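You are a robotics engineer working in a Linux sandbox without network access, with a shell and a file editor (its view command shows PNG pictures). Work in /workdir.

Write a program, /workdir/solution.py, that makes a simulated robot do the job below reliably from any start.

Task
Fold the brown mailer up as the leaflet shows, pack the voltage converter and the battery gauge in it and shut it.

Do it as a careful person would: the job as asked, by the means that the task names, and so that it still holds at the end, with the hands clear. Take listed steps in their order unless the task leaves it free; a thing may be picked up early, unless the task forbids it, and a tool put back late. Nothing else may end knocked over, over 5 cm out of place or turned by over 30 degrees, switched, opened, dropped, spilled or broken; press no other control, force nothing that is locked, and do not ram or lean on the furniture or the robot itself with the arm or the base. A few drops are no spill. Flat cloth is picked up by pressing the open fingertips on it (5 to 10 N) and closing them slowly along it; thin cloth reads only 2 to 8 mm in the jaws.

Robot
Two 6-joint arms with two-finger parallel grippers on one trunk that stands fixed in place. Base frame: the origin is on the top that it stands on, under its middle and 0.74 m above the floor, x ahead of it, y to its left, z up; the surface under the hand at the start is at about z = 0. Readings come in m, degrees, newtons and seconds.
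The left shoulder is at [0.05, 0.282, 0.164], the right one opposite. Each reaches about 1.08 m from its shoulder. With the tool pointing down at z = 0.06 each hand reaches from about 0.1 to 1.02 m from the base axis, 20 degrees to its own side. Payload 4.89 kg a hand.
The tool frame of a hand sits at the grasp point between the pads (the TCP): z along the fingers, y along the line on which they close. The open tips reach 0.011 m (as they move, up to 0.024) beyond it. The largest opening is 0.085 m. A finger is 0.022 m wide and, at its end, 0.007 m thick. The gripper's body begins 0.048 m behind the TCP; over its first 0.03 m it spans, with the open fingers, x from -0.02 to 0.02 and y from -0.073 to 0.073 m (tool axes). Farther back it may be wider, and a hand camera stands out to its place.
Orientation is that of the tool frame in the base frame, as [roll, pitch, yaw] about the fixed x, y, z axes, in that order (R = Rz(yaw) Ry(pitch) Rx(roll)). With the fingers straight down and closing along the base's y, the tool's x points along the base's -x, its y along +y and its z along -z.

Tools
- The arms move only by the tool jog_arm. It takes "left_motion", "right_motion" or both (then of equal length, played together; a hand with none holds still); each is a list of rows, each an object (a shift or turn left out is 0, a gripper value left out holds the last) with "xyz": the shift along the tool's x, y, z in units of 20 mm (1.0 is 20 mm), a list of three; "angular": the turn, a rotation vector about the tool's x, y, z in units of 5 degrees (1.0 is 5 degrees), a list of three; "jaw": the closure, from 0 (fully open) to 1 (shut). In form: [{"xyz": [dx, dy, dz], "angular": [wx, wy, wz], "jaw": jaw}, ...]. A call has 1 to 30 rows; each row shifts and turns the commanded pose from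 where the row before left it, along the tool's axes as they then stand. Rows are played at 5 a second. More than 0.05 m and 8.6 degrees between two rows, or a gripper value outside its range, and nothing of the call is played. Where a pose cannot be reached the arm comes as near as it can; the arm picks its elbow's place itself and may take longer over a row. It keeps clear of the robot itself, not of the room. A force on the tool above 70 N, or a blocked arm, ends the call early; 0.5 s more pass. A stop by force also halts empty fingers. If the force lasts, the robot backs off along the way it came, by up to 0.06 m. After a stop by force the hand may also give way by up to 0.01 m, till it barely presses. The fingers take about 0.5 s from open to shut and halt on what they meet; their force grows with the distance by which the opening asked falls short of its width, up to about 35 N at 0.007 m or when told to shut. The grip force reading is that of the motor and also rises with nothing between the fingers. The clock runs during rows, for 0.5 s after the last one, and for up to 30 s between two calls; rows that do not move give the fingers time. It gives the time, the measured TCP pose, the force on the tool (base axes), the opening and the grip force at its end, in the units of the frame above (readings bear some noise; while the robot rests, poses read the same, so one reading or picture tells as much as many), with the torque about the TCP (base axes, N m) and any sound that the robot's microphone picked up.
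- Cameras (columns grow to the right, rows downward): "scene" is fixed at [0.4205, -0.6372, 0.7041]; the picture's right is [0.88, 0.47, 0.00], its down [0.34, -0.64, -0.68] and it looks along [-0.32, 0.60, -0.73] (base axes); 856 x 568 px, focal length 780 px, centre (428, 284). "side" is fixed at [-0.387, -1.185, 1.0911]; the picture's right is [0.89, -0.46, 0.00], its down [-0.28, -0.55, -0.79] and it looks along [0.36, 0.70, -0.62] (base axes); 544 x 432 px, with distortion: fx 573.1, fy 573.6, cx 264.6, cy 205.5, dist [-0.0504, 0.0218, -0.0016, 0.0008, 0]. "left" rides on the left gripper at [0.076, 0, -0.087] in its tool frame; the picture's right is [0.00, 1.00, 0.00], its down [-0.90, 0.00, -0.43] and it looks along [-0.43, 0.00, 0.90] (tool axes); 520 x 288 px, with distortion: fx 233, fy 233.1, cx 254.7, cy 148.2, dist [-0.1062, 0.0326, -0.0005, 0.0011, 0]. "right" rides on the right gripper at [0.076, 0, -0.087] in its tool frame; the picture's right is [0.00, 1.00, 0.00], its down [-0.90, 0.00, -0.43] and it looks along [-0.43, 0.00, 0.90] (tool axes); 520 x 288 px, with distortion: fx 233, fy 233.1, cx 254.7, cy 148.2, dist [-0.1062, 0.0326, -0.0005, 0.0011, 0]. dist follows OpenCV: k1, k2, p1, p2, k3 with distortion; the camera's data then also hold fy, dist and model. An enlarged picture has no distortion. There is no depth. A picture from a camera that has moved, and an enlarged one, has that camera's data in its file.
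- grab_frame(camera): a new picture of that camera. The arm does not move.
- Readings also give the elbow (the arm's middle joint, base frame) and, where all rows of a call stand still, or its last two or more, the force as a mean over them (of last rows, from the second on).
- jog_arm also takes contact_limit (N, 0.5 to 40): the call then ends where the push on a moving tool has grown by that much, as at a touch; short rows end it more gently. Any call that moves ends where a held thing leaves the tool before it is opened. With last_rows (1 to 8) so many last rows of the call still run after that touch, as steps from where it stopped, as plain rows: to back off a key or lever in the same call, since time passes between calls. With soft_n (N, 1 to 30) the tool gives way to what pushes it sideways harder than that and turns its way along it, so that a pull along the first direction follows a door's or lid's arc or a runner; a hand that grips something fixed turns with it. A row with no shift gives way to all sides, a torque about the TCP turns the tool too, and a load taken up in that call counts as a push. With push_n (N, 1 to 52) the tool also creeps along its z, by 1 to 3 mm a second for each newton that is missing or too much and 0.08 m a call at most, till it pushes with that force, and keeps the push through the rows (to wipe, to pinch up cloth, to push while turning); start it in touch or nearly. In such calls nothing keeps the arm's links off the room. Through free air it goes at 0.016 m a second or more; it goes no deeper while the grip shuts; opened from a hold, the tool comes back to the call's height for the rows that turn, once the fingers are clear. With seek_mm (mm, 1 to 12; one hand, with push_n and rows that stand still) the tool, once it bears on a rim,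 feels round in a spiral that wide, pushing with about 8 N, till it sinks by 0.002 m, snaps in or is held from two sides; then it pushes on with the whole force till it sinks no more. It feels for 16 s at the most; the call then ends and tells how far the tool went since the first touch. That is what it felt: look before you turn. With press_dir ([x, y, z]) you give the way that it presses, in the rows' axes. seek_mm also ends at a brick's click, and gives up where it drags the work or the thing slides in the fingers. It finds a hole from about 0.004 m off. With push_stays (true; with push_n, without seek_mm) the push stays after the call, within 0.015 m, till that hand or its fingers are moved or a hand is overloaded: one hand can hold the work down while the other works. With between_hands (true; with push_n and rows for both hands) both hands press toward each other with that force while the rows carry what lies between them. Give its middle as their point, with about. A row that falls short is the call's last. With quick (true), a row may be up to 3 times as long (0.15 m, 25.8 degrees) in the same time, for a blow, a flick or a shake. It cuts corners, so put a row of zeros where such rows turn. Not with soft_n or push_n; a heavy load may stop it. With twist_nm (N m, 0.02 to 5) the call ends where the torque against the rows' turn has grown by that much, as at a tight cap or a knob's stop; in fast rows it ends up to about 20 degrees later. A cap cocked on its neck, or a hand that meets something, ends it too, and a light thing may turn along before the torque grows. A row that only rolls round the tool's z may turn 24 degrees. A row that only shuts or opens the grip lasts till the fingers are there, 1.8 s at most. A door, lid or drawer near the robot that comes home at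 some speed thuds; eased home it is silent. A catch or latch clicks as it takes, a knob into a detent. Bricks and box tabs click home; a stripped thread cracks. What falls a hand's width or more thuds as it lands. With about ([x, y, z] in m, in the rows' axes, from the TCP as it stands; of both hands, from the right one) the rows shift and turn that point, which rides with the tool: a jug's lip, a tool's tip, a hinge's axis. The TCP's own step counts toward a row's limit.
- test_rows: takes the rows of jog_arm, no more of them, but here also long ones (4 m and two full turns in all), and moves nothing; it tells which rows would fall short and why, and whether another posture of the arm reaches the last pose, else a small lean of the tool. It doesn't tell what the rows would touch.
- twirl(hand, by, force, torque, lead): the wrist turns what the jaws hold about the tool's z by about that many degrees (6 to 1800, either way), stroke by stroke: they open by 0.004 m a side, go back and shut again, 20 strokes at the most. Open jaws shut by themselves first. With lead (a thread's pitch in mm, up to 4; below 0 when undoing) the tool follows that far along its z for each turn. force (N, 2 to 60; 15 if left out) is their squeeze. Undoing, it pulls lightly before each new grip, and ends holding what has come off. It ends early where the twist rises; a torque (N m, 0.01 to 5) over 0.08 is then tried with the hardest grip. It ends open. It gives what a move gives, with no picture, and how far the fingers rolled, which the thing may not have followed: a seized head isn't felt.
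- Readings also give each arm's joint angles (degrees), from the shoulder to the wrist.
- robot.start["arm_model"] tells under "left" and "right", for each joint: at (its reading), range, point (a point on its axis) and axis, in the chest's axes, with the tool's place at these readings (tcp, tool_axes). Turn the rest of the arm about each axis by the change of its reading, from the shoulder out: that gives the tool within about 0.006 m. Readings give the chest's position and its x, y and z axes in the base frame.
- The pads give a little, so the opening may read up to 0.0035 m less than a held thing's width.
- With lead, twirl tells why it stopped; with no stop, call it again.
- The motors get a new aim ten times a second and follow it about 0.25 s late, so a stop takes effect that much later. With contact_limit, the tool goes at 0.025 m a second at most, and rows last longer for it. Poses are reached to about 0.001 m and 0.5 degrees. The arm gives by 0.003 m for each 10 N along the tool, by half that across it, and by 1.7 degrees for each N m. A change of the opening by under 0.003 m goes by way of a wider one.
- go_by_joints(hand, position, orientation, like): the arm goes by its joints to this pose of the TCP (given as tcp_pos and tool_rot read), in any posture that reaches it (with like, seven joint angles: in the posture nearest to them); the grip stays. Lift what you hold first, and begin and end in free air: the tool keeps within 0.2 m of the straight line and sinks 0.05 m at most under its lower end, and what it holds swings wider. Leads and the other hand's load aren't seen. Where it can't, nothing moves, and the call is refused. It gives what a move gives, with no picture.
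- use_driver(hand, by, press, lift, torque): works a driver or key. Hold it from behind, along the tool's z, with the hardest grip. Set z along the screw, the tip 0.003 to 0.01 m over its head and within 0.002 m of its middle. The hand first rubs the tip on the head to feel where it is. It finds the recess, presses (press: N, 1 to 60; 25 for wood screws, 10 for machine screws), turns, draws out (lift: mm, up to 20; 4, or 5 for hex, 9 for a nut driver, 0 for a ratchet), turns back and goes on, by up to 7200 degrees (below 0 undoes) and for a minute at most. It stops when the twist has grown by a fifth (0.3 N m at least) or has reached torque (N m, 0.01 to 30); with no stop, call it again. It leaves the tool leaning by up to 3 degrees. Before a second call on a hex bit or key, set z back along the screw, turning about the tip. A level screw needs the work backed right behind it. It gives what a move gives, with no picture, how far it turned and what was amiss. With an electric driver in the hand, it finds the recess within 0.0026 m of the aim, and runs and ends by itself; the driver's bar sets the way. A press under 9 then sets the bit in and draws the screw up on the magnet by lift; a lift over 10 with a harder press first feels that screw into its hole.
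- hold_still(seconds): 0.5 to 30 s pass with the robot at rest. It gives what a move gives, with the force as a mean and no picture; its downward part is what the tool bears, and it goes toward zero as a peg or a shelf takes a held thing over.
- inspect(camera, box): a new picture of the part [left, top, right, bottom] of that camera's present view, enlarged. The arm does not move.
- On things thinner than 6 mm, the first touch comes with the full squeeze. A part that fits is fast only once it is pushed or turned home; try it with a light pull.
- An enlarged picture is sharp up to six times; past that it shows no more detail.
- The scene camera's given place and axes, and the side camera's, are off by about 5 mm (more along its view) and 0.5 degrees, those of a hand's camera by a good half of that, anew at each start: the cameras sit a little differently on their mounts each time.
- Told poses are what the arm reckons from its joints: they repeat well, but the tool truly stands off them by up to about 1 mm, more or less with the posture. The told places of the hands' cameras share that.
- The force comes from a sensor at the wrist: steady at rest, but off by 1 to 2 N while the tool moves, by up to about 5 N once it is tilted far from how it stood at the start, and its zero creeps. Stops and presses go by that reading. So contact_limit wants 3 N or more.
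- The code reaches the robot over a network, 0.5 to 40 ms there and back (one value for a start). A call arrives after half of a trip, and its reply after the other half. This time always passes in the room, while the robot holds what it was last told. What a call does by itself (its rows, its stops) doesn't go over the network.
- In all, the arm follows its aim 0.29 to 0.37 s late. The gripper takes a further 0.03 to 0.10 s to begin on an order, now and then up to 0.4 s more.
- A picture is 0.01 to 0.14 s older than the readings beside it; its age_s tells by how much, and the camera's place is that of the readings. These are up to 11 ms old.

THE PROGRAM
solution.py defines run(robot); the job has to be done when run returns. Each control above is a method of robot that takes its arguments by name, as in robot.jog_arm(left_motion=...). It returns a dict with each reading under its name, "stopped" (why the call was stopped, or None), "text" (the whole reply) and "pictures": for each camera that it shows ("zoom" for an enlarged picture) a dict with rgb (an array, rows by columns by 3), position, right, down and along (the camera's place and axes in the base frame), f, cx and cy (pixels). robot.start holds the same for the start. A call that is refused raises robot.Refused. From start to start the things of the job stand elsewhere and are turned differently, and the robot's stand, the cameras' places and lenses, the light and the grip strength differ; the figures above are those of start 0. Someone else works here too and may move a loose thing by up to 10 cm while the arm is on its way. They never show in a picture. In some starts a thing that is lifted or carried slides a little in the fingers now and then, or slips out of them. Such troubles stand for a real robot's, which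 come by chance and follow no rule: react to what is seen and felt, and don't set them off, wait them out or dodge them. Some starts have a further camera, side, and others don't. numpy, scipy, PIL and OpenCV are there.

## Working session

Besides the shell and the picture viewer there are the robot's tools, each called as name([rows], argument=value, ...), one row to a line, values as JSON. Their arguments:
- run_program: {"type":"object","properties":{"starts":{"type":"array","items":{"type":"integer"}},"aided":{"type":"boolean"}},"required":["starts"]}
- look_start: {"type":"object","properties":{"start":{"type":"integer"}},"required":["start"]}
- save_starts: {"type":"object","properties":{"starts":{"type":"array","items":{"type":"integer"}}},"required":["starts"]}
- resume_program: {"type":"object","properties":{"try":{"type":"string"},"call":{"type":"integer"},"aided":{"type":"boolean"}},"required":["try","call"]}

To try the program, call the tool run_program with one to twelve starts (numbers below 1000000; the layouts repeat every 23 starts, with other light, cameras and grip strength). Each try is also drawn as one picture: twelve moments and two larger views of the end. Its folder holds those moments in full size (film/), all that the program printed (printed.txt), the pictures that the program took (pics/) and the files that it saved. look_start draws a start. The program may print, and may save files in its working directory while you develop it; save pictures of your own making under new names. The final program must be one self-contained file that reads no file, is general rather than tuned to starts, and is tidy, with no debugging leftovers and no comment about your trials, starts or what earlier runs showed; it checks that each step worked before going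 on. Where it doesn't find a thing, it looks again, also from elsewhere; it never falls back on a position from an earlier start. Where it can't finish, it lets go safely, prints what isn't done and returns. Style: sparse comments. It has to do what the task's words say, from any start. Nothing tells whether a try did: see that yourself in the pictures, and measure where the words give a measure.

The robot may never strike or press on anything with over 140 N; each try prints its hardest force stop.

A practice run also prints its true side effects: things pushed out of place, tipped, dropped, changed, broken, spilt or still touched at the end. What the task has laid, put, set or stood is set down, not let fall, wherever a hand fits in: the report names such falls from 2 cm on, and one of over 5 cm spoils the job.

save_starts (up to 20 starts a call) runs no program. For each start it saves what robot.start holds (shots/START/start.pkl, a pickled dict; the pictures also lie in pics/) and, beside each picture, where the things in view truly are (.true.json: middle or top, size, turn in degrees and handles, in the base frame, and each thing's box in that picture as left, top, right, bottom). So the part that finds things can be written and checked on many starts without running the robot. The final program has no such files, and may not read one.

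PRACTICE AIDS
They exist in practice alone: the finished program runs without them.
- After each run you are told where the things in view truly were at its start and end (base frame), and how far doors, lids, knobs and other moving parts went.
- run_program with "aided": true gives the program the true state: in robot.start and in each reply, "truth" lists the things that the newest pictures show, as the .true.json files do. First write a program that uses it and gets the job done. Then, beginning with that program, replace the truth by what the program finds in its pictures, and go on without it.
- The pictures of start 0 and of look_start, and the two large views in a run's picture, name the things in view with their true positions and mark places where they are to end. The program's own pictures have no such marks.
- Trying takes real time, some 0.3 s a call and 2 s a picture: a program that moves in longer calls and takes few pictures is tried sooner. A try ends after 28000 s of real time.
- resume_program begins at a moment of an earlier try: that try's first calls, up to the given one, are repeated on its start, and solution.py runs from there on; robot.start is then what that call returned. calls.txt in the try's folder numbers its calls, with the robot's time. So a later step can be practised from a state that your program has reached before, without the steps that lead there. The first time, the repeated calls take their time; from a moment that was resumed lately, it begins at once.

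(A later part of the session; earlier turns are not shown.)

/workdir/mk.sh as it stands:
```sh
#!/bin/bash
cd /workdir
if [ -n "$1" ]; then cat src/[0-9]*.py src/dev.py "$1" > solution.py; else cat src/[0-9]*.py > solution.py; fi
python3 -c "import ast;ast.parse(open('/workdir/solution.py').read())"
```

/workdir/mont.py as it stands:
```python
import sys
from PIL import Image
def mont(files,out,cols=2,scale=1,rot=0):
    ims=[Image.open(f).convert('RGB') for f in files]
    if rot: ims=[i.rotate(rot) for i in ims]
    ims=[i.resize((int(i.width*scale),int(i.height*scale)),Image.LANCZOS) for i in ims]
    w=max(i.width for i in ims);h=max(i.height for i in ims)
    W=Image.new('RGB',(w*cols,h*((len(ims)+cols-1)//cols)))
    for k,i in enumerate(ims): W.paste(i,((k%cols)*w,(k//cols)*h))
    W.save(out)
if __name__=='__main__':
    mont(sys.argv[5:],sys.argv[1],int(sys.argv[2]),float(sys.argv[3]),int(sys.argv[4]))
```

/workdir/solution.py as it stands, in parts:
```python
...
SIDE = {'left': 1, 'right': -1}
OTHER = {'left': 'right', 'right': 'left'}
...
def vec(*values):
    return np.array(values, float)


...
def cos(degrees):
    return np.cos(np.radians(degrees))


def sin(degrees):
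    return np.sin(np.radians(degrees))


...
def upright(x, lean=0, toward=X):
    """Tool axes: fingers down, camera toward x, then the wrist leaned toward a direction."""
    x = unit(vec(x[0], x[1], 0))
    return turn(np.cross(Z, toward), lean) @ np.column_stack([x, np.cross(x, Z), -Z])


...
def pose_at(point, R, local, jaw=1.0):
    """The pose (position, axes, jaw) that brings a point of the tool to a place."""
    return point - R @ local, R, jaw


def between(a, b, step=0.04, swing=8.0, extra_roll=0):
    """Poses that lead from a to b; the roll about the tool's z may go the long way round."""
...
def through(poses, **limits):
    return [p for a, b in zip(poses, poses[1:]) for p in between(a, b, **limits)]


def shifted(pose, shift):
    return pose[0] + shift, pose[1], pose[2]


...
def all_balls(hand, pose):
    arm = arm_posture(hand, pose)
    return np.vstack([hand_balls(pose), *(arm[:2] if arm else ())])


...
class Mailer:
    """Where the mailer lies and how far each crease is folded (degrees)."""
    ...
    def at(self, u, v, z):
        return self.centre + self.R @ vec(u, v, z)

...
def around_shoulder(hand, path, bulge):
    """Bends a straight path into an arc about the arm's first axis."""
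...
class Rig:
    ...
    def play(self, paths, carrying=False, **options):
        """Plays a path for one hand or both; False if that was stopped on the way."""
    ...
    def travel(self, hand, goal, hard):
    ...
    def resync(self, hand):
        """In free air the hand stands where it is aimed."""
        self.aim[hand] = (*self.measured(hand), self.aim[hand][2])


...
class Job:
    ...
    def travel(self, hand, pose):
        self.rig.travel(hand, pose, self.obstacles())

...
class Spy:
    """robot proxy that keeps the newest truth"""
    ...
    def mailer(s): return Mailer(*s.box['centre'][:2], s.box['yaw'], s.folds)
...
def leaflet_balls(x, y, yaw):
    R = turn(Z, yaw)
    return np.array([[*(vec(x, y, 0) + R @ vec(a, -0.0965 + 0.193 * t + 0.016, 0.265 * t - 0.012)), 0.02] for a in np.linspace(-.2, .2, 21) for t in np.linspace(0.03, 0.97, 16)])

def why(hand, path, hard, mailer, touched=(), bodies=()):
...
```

View /workdir/runs/042_start1/film.png

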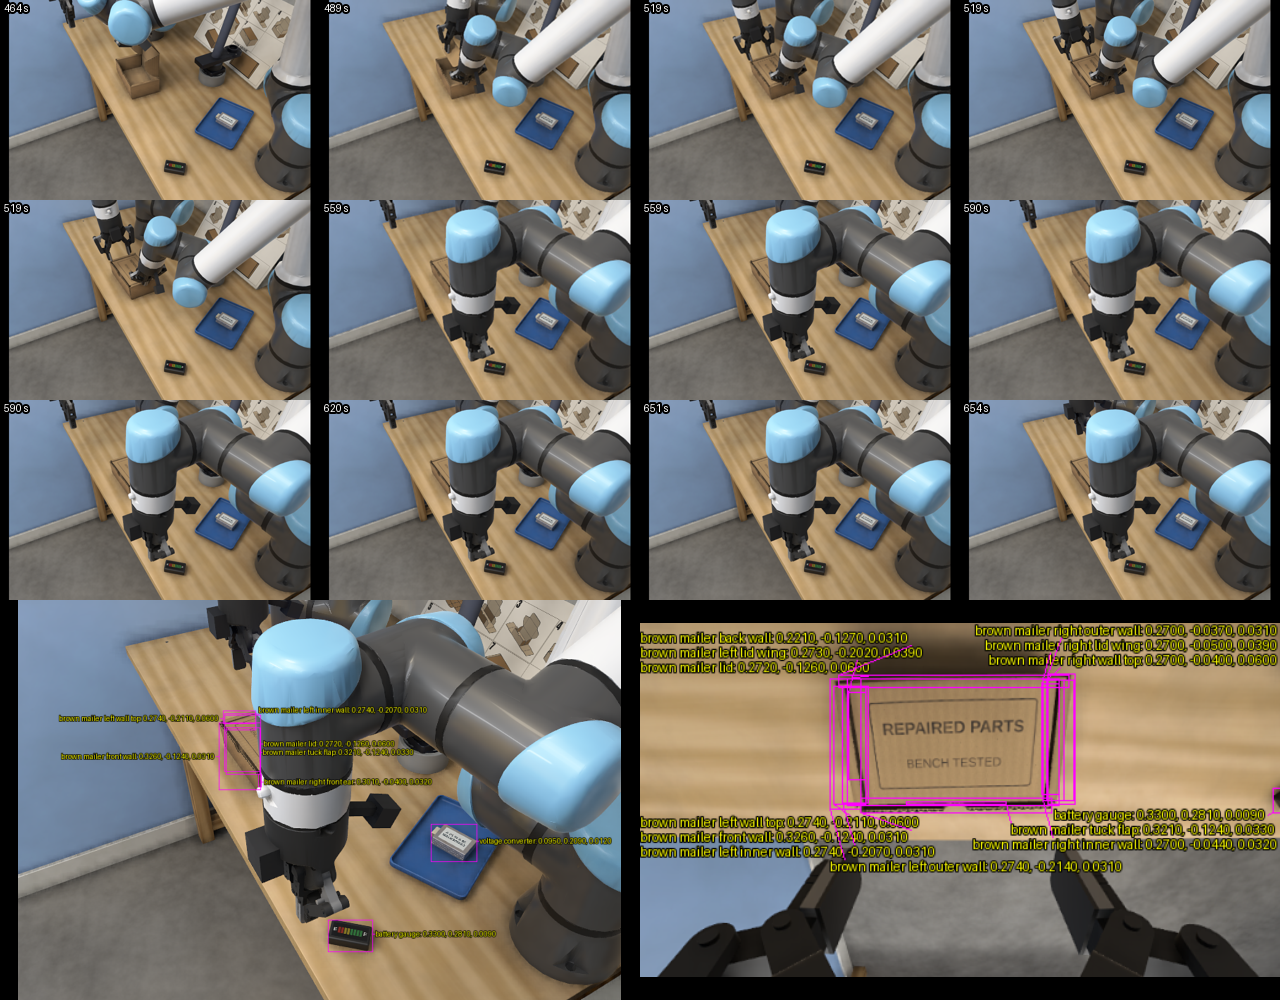

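```bash
cd /workdir; python3 - <<'E'
import json,numpy as np,pickle
for s in range(23):
    T={}
    for c in('scene','side','left','right'):
        try:
            for t in json.load(open(f'shots/{s}/pics/000_{c}.true.json'))['things']: T[t['name']]=t
        except FileNotFoundError: pass
    f=lambda n:('%6.3f %6.3f %4.0f z%2.0f'%(*T[n]['centre'][:2],T[n]['yaw'],T[n]['centre'][2]*1000)) if n in T else ' '*11+'-'+' '*10
    print('%2d'%s,*[f(n)+' |' for n in('brown mailer','voltage converter','battery gauge','mailer leaflet')],[n for n in T if 'mailer' not in n and n not in('voltage converter','battery gauge')])
d=pickle.load(open('shots/1/start.pkl','rb'));print(d.keys(), d['pictures']['scene'].keys())
E
```

```text
 0  0.148  0.132  -64 z 2 |  0.207 -0.283  102 z12 |  0.107 -0.103   23 z 9 |  0.510  0.003  -88 z133 | []
 1  0.217 -0.124  110 z 2 |  0.095  0.209  -68 z12 |  0.330  0.281  140 z 9 |            -           | []
 2  0.159 -0.083   74 z 2 |  0.089  0.209    3 z12 |  0.221  0.349   39 z 9 |            -           | ['brass thumb nut', 'motor end cover', 'burnt brushplate']
 3  0.226 -0.020   69 z 2 |  0.269  0.182  172 z11 |  0.224  0.340  -95 z 9 |            -           | ['brass thumb nut', 'burnt brushplate', 'motor end cover']
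 4  0.160 -0.118   92 z 2 |  0.209  0.290  167 z 8 |  0.005  0.219   75 z13 |            -           | []
 5  0.195 -0.178  114 z 2 |  0.213  0.263  -37 z12 |  0.166  0.088  -56 z 9 |            -           | ['blue parts tray']
 6  0.159  0.144  -99 z 2 |  0.225 -0.220   11 z12 |  0.226 -0.134  118 z 9 |  0.488 -0.087  -98 z134 | ['blue parts tray']
 7  0.203 -0.100  106 z 2 |  0.005  0.221   52 z12 |  0.110  0.249   31 z13 |            -           | []
 8  0.141 -0.189  109 z 2 |  0.069  0.195  134 z12 |  0.172  0.049  113 z 9 |            -           | []
 9  0.188 -0.078  108 z 2 |  0.036  0.147 -115 z 8 |  0.095  0.259 -106 z13 |            -           | ['burnt brushplate']
10  0.199 -0.084   76 z 2 |  0.018  0.273   75 z12 |  0.229  0.236  -60 z 9 |            -           | []
11  0.107 -0.147   98 z 2 |  0.028  0.278   31 z12 |  0.236  0.065   79 z 9 |            -           | []
12  0.143 -0.165  104 z 2 |  0.242  0.158   65 z 8 |  0.059  0.246   23 z13 |            -           | []
13  0.150 -0.161   55 z 2 |  0.013  0.202 -146 z12 |  0.232  0.104    5 z 9 |            -           | []
14  0.280 -0.080   88 z 2 |  0.043  0.150   25 z 8 |  0.346  0.107  119 z11 |            -           | []
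15  0.185 -0.074  110 z 2 |  0.024  0.200   -1 z 8 |  0.120  0.155   77 z10 |            -           | []
16  0.140  0.082 -101 z 2 |  0.010 -0.227   84 z 8 |  0.011 -0.129  178 z 9 |  0.496  0.098  -88 z134 | []
17  0.144 -0.143   92 z 2 |  0.128  0.215   54 z12 |  0.265  0.185  -56 z 9 |            -           | []
18  0.142  0.106 -101 z 2 |  0.237 -0.194 -164 z12 |  0.009 -0.203  -95 z 9 |  0.511  0.023  -85 z134 | []
19  0.156 -0.109  118 z 2 |  0.021  0.136 -110 z12 |  0.241  0.177 -138 z 9 |            -           | []
20  0.177 -0.098   58 z 2 |  0.283  0.222  172 z 8 |  0.188  0.358 -164 z 9 |            -           | ['brass thumb nut', 'motor end cover', 'burnt brushplate']
21  0.105 -0.155  107 z 2 |  0.030  0.184  119 z12 |  0.243  0.271 -134 z 9 |            -           | []
22  0.150 -0.104   94 z 2 |  0.103  0.265  -39 z12 |  0.234  0.169 -101 z 9 |            -           | []
dict_keys(['stopped', 'text', 'time', 'left_tcp_pos', 'left_tool_rot', 'left_force', 'left_torque', 'left_opening', 'left_gripper_force', 'left_joint angles', 'left_elbow', 'right_tcp_pos', 'right_tool_rot', 'right_force', 'right_torque', 'right_opening', 'right_gripper_force', 'right_joint angles', 'right_elbow', 'chest position', 'chest axes', 'pictures', 'arm_model']) dict_keys(['position', 'right', 'down', 'along', 'f', 'cx', 'cy', 'age_s', 'rgb'])
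```

```bash
cd /workdir; for r in 001 002 003 004 005; do ls -d runs/${r}_*; ls runs/${r}_*/pics | grep png | tr '\n' ' '; echo; done | cut -c1-600; cat runs/004_start0/pics/$(ls runs/004_start0/pics | grep left.json | tail -1)
```

```text
runs/003_start0
000_left.png 000_right.png 000_scene.png 000_side.png 003_right.png 004_zoom.png 005_zoom.png 006_zoom.png 007_zoom.png 008_zoom.png 
runs/004_start0
000_left.png 000_right.png 000_scene.png 000_side.png 006_left.png 007_zoom.png 008_zoom.png 009_zoom.png 010_zoom.png 011_zoom.png 012_zoom.png 013_zoom.png 014_zoom.png 015_zoom.png 016_zoom.png 
runs/005_start2
000_left.png 000_right.png 000_scene.png 000_side.png 011_scene.png 013_scene.png 015_scene.png 017_scene.png 
{"position": [0.2486, 0.1598, 0.4412], "right": [0.002, 1.0, 0.0005], "down": [1.0, -0.002, 0.0019], "along": [0.0019, 0.0005, -1.0], "f": 233.0, "cx": 254.7, "cy": 148.2, "fy": 233.1, "dist": [-0.1062, 0.0326, -0.0005, 0.0011, 0], "model": "radial", "age_s": 0.034}ls: cannot access 'runs/001_*': No such file or directory
ls: cannot access 'runs/001_*/pics': No such file or directory
ls: cannot access 'runs/002_*': No such file or directory
ls: cannot access 'runs/002_*/pics': No such file or directory
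```

```bash
cd /workdir; python3 mont.py v.png 2 1.5 0 runs/004_start0/pics/006_left.png runs/033_start1/pics/173_right.png runs/033_start1/pics/179_left.png $(ls runs/037_start1/pics/*left.png | sed -n '1p;5p') $(ls runs/042_start1/pics/*right.png | tail -1); ls runs/017_start1/pics runs/022_start1/pics| grep png | tr '\n' ' '
```

```text
000_left.png 000_right.png 000_scene.png 000_side.png 023_right.png 027_right.png 031_right.png 035_left.png 040_left.png 042_left.png 046_left.png 048_left.png 064_scene.png 073_right.png 075_scene.png 077_scene.png 079_scene.png 083_right.png 084_scene.png 
```

View /workdir/v.png

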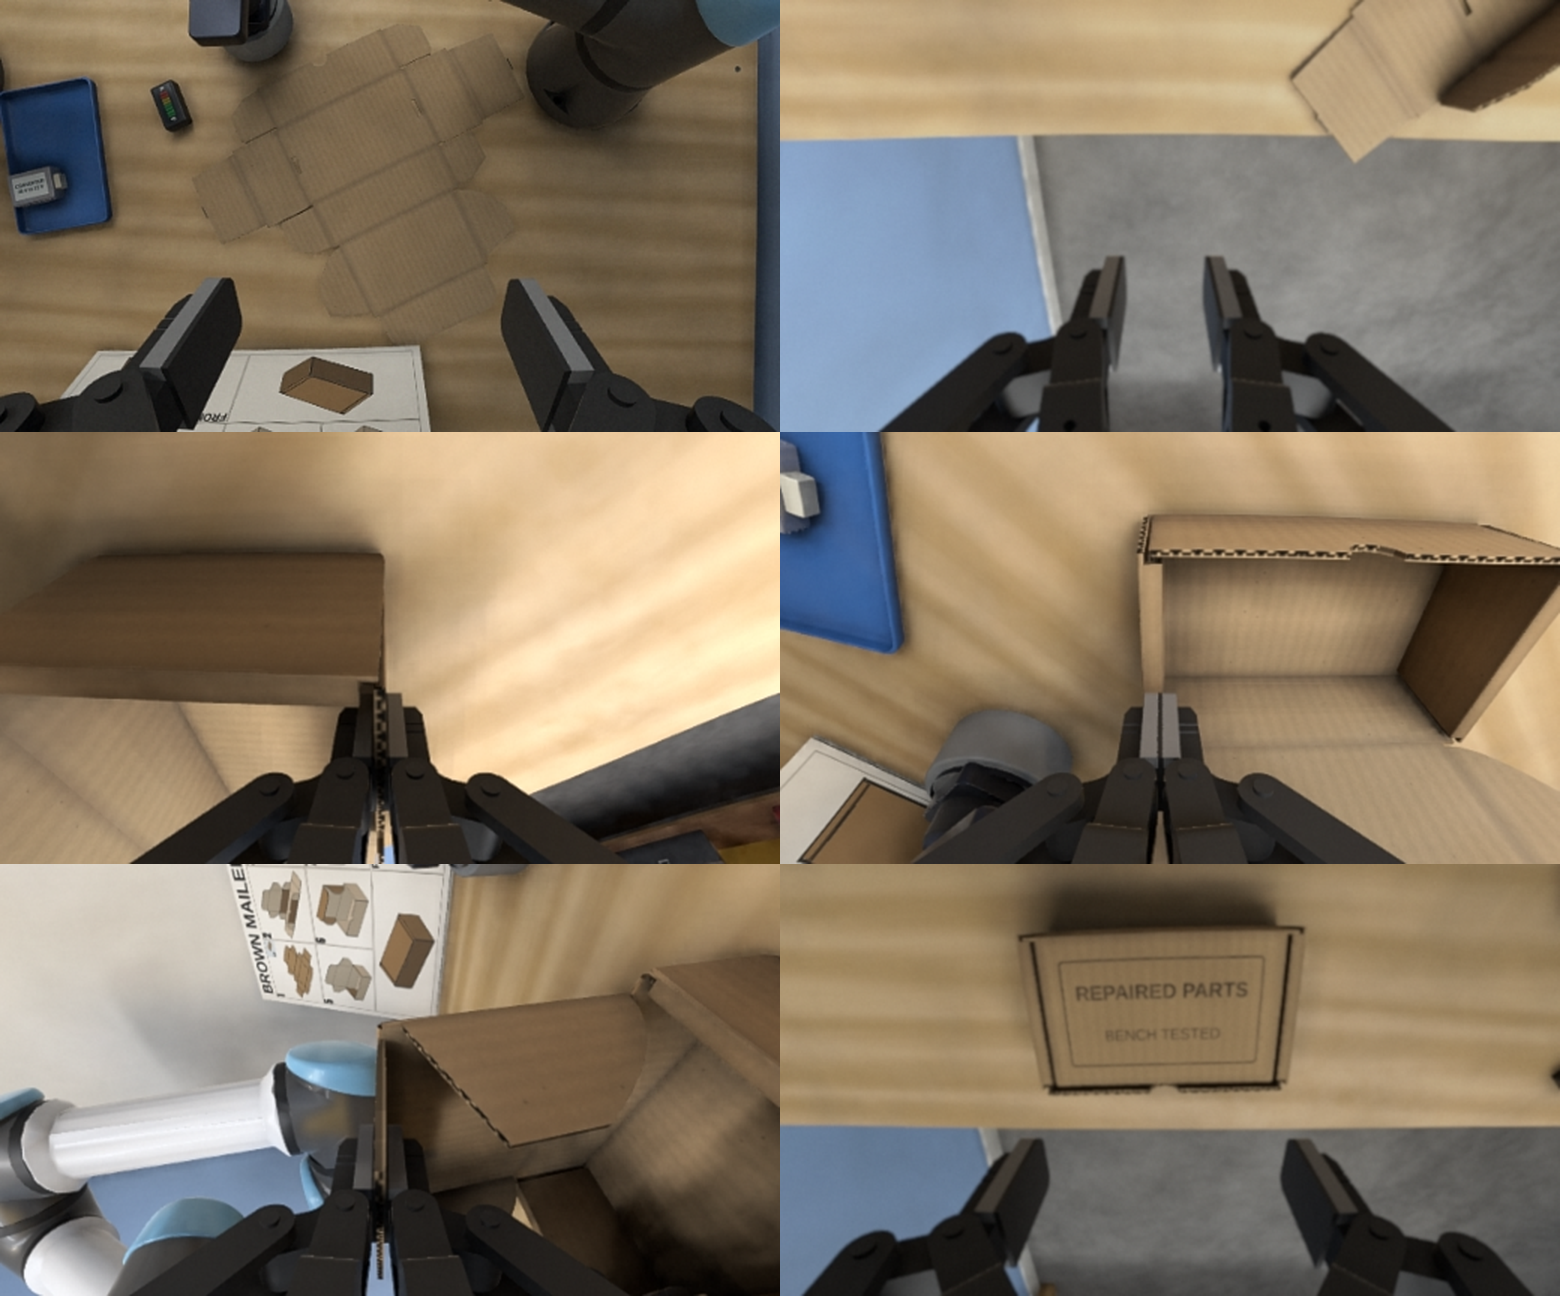

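```bash
cd /workdir; python3 - <<'E'
import pickle,numpy as np,json
from PIL import Image
for s in range(0,23,2):
    d=pickle.load(open(f'shots/{s}/start.pkl','rb'));p=d['pictures']['left']
    print(s,d['left_tcp_pos'],d['left_tool_rot'],d['right_tcp_pos'],d['right_tool_rot'],p['rgb'].shape,round(p['f']),np.round(p['dist'],3),d['chest position'], 'side' in d['pictures'])
print(Image.open('runs/004_start0/pics/007_zoom.png').size, open('runs/004_start0/pics/007_zoom.json').read())
from scipy.spatial.transform import Rotation as R
for s in (0,5,9):
    d=pickle.load(open(f'shots/{s}/start.pkl','rb'));p=d['pictures']['left'];M=R.from_euler('xyz',d['left_tool_rot'],True).as_matrix()
    print((M.T@(np.array(p['position'])-d['left_tcp_pos'])).round(4),(M.T@p['along']).round(3),type(p['position']))
E
```

```text
0 [0.5005, 0.2535, 0.278] [-180.0, 0.0, 180.0] [0.5371, -0.1611, 0.2996] [179.9, -0.1, -180.0] (288, 520, 3) 233 [-0.106  0.033 -0.     0.001  0.   ] [0.0001, 0.0001, 0.1639] True
2 [0.2041, 0.7843, 0.3] [-179.9, 0.1, -179.9] [0.5602, -0.03, 0.2757] [179.9, 0.0, 179.9] (288, 520, 3) 233 [-0.106  0.033 -0.     0.001  0.   ] [0.0, 0.0001, 0.1638] True
4 [0.6063, 0.3492, 0.28] [180.0, 0.1, -180.0] [0.5584, -0.0511, 0.2703] [179.9, 0.0, -180.0] (288, 520, 3) 233 [-0.106  0.033 -0.     0.001  0.   ] [-0.0002, -0.0, 0.164] True
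6 [0.5778, 0.2936, 0.3209] [180.0, 0.0, -180.0] [0.4418, -0.1752, 0.2738] [-180.0, 0.1, -180.0] (288, 520, 3) 233 [-0.106  0.033 -0.     0.001  0.   ] [0.0002, 0.0002, 0.164] True
8 [0.4704, -0.0637, 0.287] [-180.0, 0.0, -180.0] [0.3572, -0.4905, 0.2414] [-180.0, 0.0, -180.0] (288, 520, 3) 233 [-0.106  0.033 -0.     0.001  0.   ] [-0.0, 0.0001, 0.1641] True
10 [0.596, 0.4326, 0.2875] [180.0, 0.0, 179.9] [0.5536, -0.0918, 0.2819] [179.9, 0.1, 179.9] (288, 520, 3) 233 [-0.106  0.033 -0.     0.001  0.   ] [-0.0, 0.0001, 0.164] True
12 [0.548, 0.1209, 0.2884] [-180.0, 0.0, 180.0] [0.5075, -0.313, 0.2767] [180.0, 0.0, -180.0] (288, 520, 3) 233 [-0.106  0.033 -0.     0.001  0.   ] [-0.0002, 0.0, 0.1639] True
14 [0.5035, 0.2472, 0.3287] [-179.9, 0.0, 179.9] [0.5562, -0.2796, 0.2593] [-179.8, -0.2, 180.0] (288, 520, 3) 233 [-0.106  0.033 -0.     0.001  0.   ] [-0.0001, -0.0001, 0.1642] True
16 [0.5573, 0.0641, 0.317] [180.0, 0.0, 180.0] [0.5542, -0.4502, 0.3412] [180.0, -0.1, 180.0] (288, 520, 3) 233 [-0.106  0.033 -0.     0.001  0.   ] [-0.0, 0.0, 0.1641] True
18 [0.466, 0.09, 0.2471] [-180.0, 0.0, 179.9] [0.5648, -0.2863, 0.3411] [-180.0, 0.0, 180.0] (288, 520, 3) 233 [-0.106  0.033 -0.     0.001  0.   ] [0.0001, -0.0, 0.1639] True
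20 [0.2317, 0.7649, 0.3418] [-180.0, 0.0, 180.0] [0.5592, -0.0476, 0.3316] [-180.0, 0.0, 179.9] (288, 520, 3) 233 [-0.106  0.033 -0.     0.001  0.   ] [0.0001, 0.0001, 0.1639] True
22 [0.3817, 0.6659, 0.3523] [180.0, 0.0, 180.0] [0.5529, -0.0942, 0.3017] [179.9, 0.1, 179.9] (288, 520, 3) 233 [-0.106  0.033 -0.     0.001  0.   ] [0.0001, 0.0, 0.164] True
(520, 289) {"position": [0.2486, 0.1598, 0.4412], "right": [0.002, 1.0, 0.0005], "down": [1.0, -0.002, 0.0019], "along": [0.0019, 0.0005, -1.0], "f": 882.8, "cx": 556.7, "cy": 472.3, "age_s": 0.03}
[ 0.0761  0.0003 -0.0866] [-0.431 -0.     0.902] <class 'numpy.ndarray'>
[ 0.0763 -0.0001 -0.0867] [-0.43   0.     0.903] <class 'numpy.ndarray'>
[ 0.0763 -0.     -0.0868] [-0.43   0.001  0.903] <class 'numpy.ndarray'>
```

```bash
cd /workdir; python3 - <<'E'
import json
for s in (2,3,9,20):
  for c in('scene','side','left','right'):
    try:
      for t in json.load(open(f'shots/{s}/pics/000_{c}.true.json'))['things']:
        if t['name'].split()[0] in('brass','motor','burnt'): print(s,t['name'],t['centre'])
    except FileNotFoundError: pass
E
cat > e.py <<'E'
CAMERA, SIGHT = vec(0.076, 0, -0.087), vec(-sin(15), 0, cos(15))
def viewpoint(target, distance, x, tilt):
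    R = upright(x, 15 - tilt, -x)
    return pose_at(target, R, CAMERA + distance * SIGHT, 0.0)
def rest(hand): return vec(0.36, 0.45 * SIDE[hand], 0.3), upright(-X), 0.0
def run(robot):
    robot = Spy(robot); job = Job(robot); rig = job.rig
    room = np.vstack([leaflet_balls(.48, y, -90) for y in (-.1, .1)] + [leaflet_balls(-.15, -.09, 90)])
    paths = {}
    for h in SIDE:
        up = shifted(rig.aim[h], max(0, 0.34 - rig.aim[h][0][2]) * Z)
        goal = (vec(.36, .45 * SIDE[h], .34), *rest(h)[1:])
        paths[h] = through([rig.aim[h]] + around_shoulder(h, [up] + between(up, goal, 0.03), 0))
    print(rig.play(paths))
    shots = []
    for h in SIDE:
        s = SIDE[h]; rig.resync(h)
        for k in range(5):
            m = robot.mailer(); c = m.at(0, .05, 0)
            pose = [viewpoint(vec(.17, .2 * s, 0), .45, -X, 0), viewpoint(vec(.22, 0, 0), .45, -X, 0), viewpoint(c, .36, -s * Y, 5), viewpoint(vec(.13, 0, 0), .48, X, 22), viewpoint(c, .34, s * Y, 15)][k]
            try: rig.travel(h, pose, room)
            except Trouble as e: print(h, k, e); continue
            pic = robot.grab_frame(camera=h)['pictures'][h]
            shots.append((h, k, pic, dict(rig.aim)))
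        rig.travel(h, rest(h), room)
    for c in ('scene', 'side'):
        if c in robot.start['pictures']: shots.append((c, 0, robot.grab_frame(camera=c)['pictures'][c], dict(rig.aim)))
    pickle.dump((shots, robot.box), open('survey.pkl', 'wb'))
E
./mk.sh e.py; python3 - <<'E'
exec(open('/workdir/solution.py').read())
room = np.vstack([leaflet_balls(.48, y, -90) for y in (-.1, .1)] + [leaflet_balls(-.15, -.09, 90)])
for h in SIDE:
  s=SIDE[h]
  for m in (Mailer(.15,.11,-100),Mailer(.16,-.12,92)):
    c=m.at(0,.05,0)
    print(h,[why(h,[p],room,m,bodies=all_balls(OTHER[h],rest(OTHER[h])))[0][::2] for p in [rest(h),viewpoint(vec(.17, .2 * s, 0), .45, -X, 0), viewpoint(vec(.22, 0, 0), .45, -X, 0), viewpoint(c, .36, -s * Y, 5), viewpoint(vec(.13, 0, 0), .48, X, 22), viewpoint(c, .34, s * Y, 15)]])
E
```

```text
2 brass thumb nut [0.115, 0.962, 0.11]
2 motor end cover [0.115, 1.0, 0.092]
2 burnt brushplate [0.1, 0.81, 0.008]
2 brass thumb nut [0.115, 1.038, 0.11]
2 brass thumb nut [0.115, 0.962, 0.11]
2 motor end cover [0.115, 1.0, 0.092]
2 burnt brushplate [0.1, 0.81, 0.008]
2 brass thumb nut [0.115, 1.038, 0.11]
2 brass thumb nut [0.115, 0.962, 0.11]
2 motor end cover [0.115, 1.0, 0.092]
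2 burnt brushplate [0.1, 0.81, 0.008]
2 brass thumb nut [0.115, 1.038, 0.11]
2 brass thumb nut [0.115, 0.962, 0.11]
2 motor end cover [0.115, 1.0, 0.092]
2 burnt brushplate [0.1, 0.81, 0.008]
2 brass thumb nut [0.115, 1.038, 0.11]
3 brass thumb nut [0.115, 0.962, 0.11]
3 burnt brushplate [0.1, 0.81, 0.008]
3 motor end cover [0.115, 1.0, 0.092]
3 brass thumb nut [0.115, 1.038, 0.11]
3 brass thumb nut [0.115, 0.962, 0.11]
3 burnt brushplate [0.1, 0.81, 0.008]
3 motor end cover [0.115, 1.0, 0.092]
3 brass thumb nut [0.115, 1.038, 0.11]
3 brass thumb nut [0.115, 0.962, 0.11]
3 burnt brushplate [0.1, 0.81, 0.008]
3 motor end cover [0.115, 1.0, 0.092]
3 brass thumb nut [0.115, 1.038, 0.11]
3 brass thumb nut [0.115, 0.962, 0.11]
3 burnt brushplate [0.1, 0.81, 0.008]
3 motor end cover [0.115, 1.0, 0.092]
3 brass thumb nut [0.115, 1.038, 0.11]
9 burnt brushplate [0.1, 0.81, 0.008]
9 burnt brushplate [0.1, 0.81, 0.008]
9 burnt brushplate [0.1, 0.81, 0.008]
9 burnt brushplate [0.1, 0.81, 0.008]
20 brass thumb nut [0.115, 0.962, 0.11]
20 motor end cover [0.115, 1.0, 0.092]
20 burnt brushplate [0.1, 0.81, 0.008]
20 brass thumb nut [0.115, 1.038, 0.11]
20 brass thumb nut [0.115, 0.962, 0.11]
20 motor end cover [0.115, 1.0, 0.092]
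20 burnt brushplate [0.1, 0.81, 0.008]
20 brass thumb nut [0.115, 1.038, 0.11]
20 brass thumb nut [0.115, 0.962, 0.11]
20 motor end cover [0.115, 1.0, 0.092]
20 burnt brushplate [0.1, 0.81, 0.008]
20 brass thumb nut [0.115, 1.038, 0.11]
20 brass thumb nut [0.115, 0.962, 0.11]
20 motor end cover [0.115, 1.0, 0.092]
20 burnt brushplate [0.1, 0.81, 0.008]
20 brass thumb nut [0.115, 1.038, 0.11]
left [(24, 'table'), (24, 'table'), (24, 'table'), (-10, 'behind'), (24, 'table'), (24, 'table')]
left [(24, 'table'), (24, 'table'), (24, 'table'), (24, 'table'), (24, 'table'), (24, 'table')]
right [(24, 'table'), (24, 'table'), (24, 'table'), (24, 'table'), (24, 'table'), (24, 'table')]
right [(24, 'table'), (24, 'table'), (24, 'table'), (-49, 'behind'), (24, 'table'), (13, 'behind')]
```

```bash
cd /workdir; cp e.py old/e_survey.py
```

```text
(no output)
```

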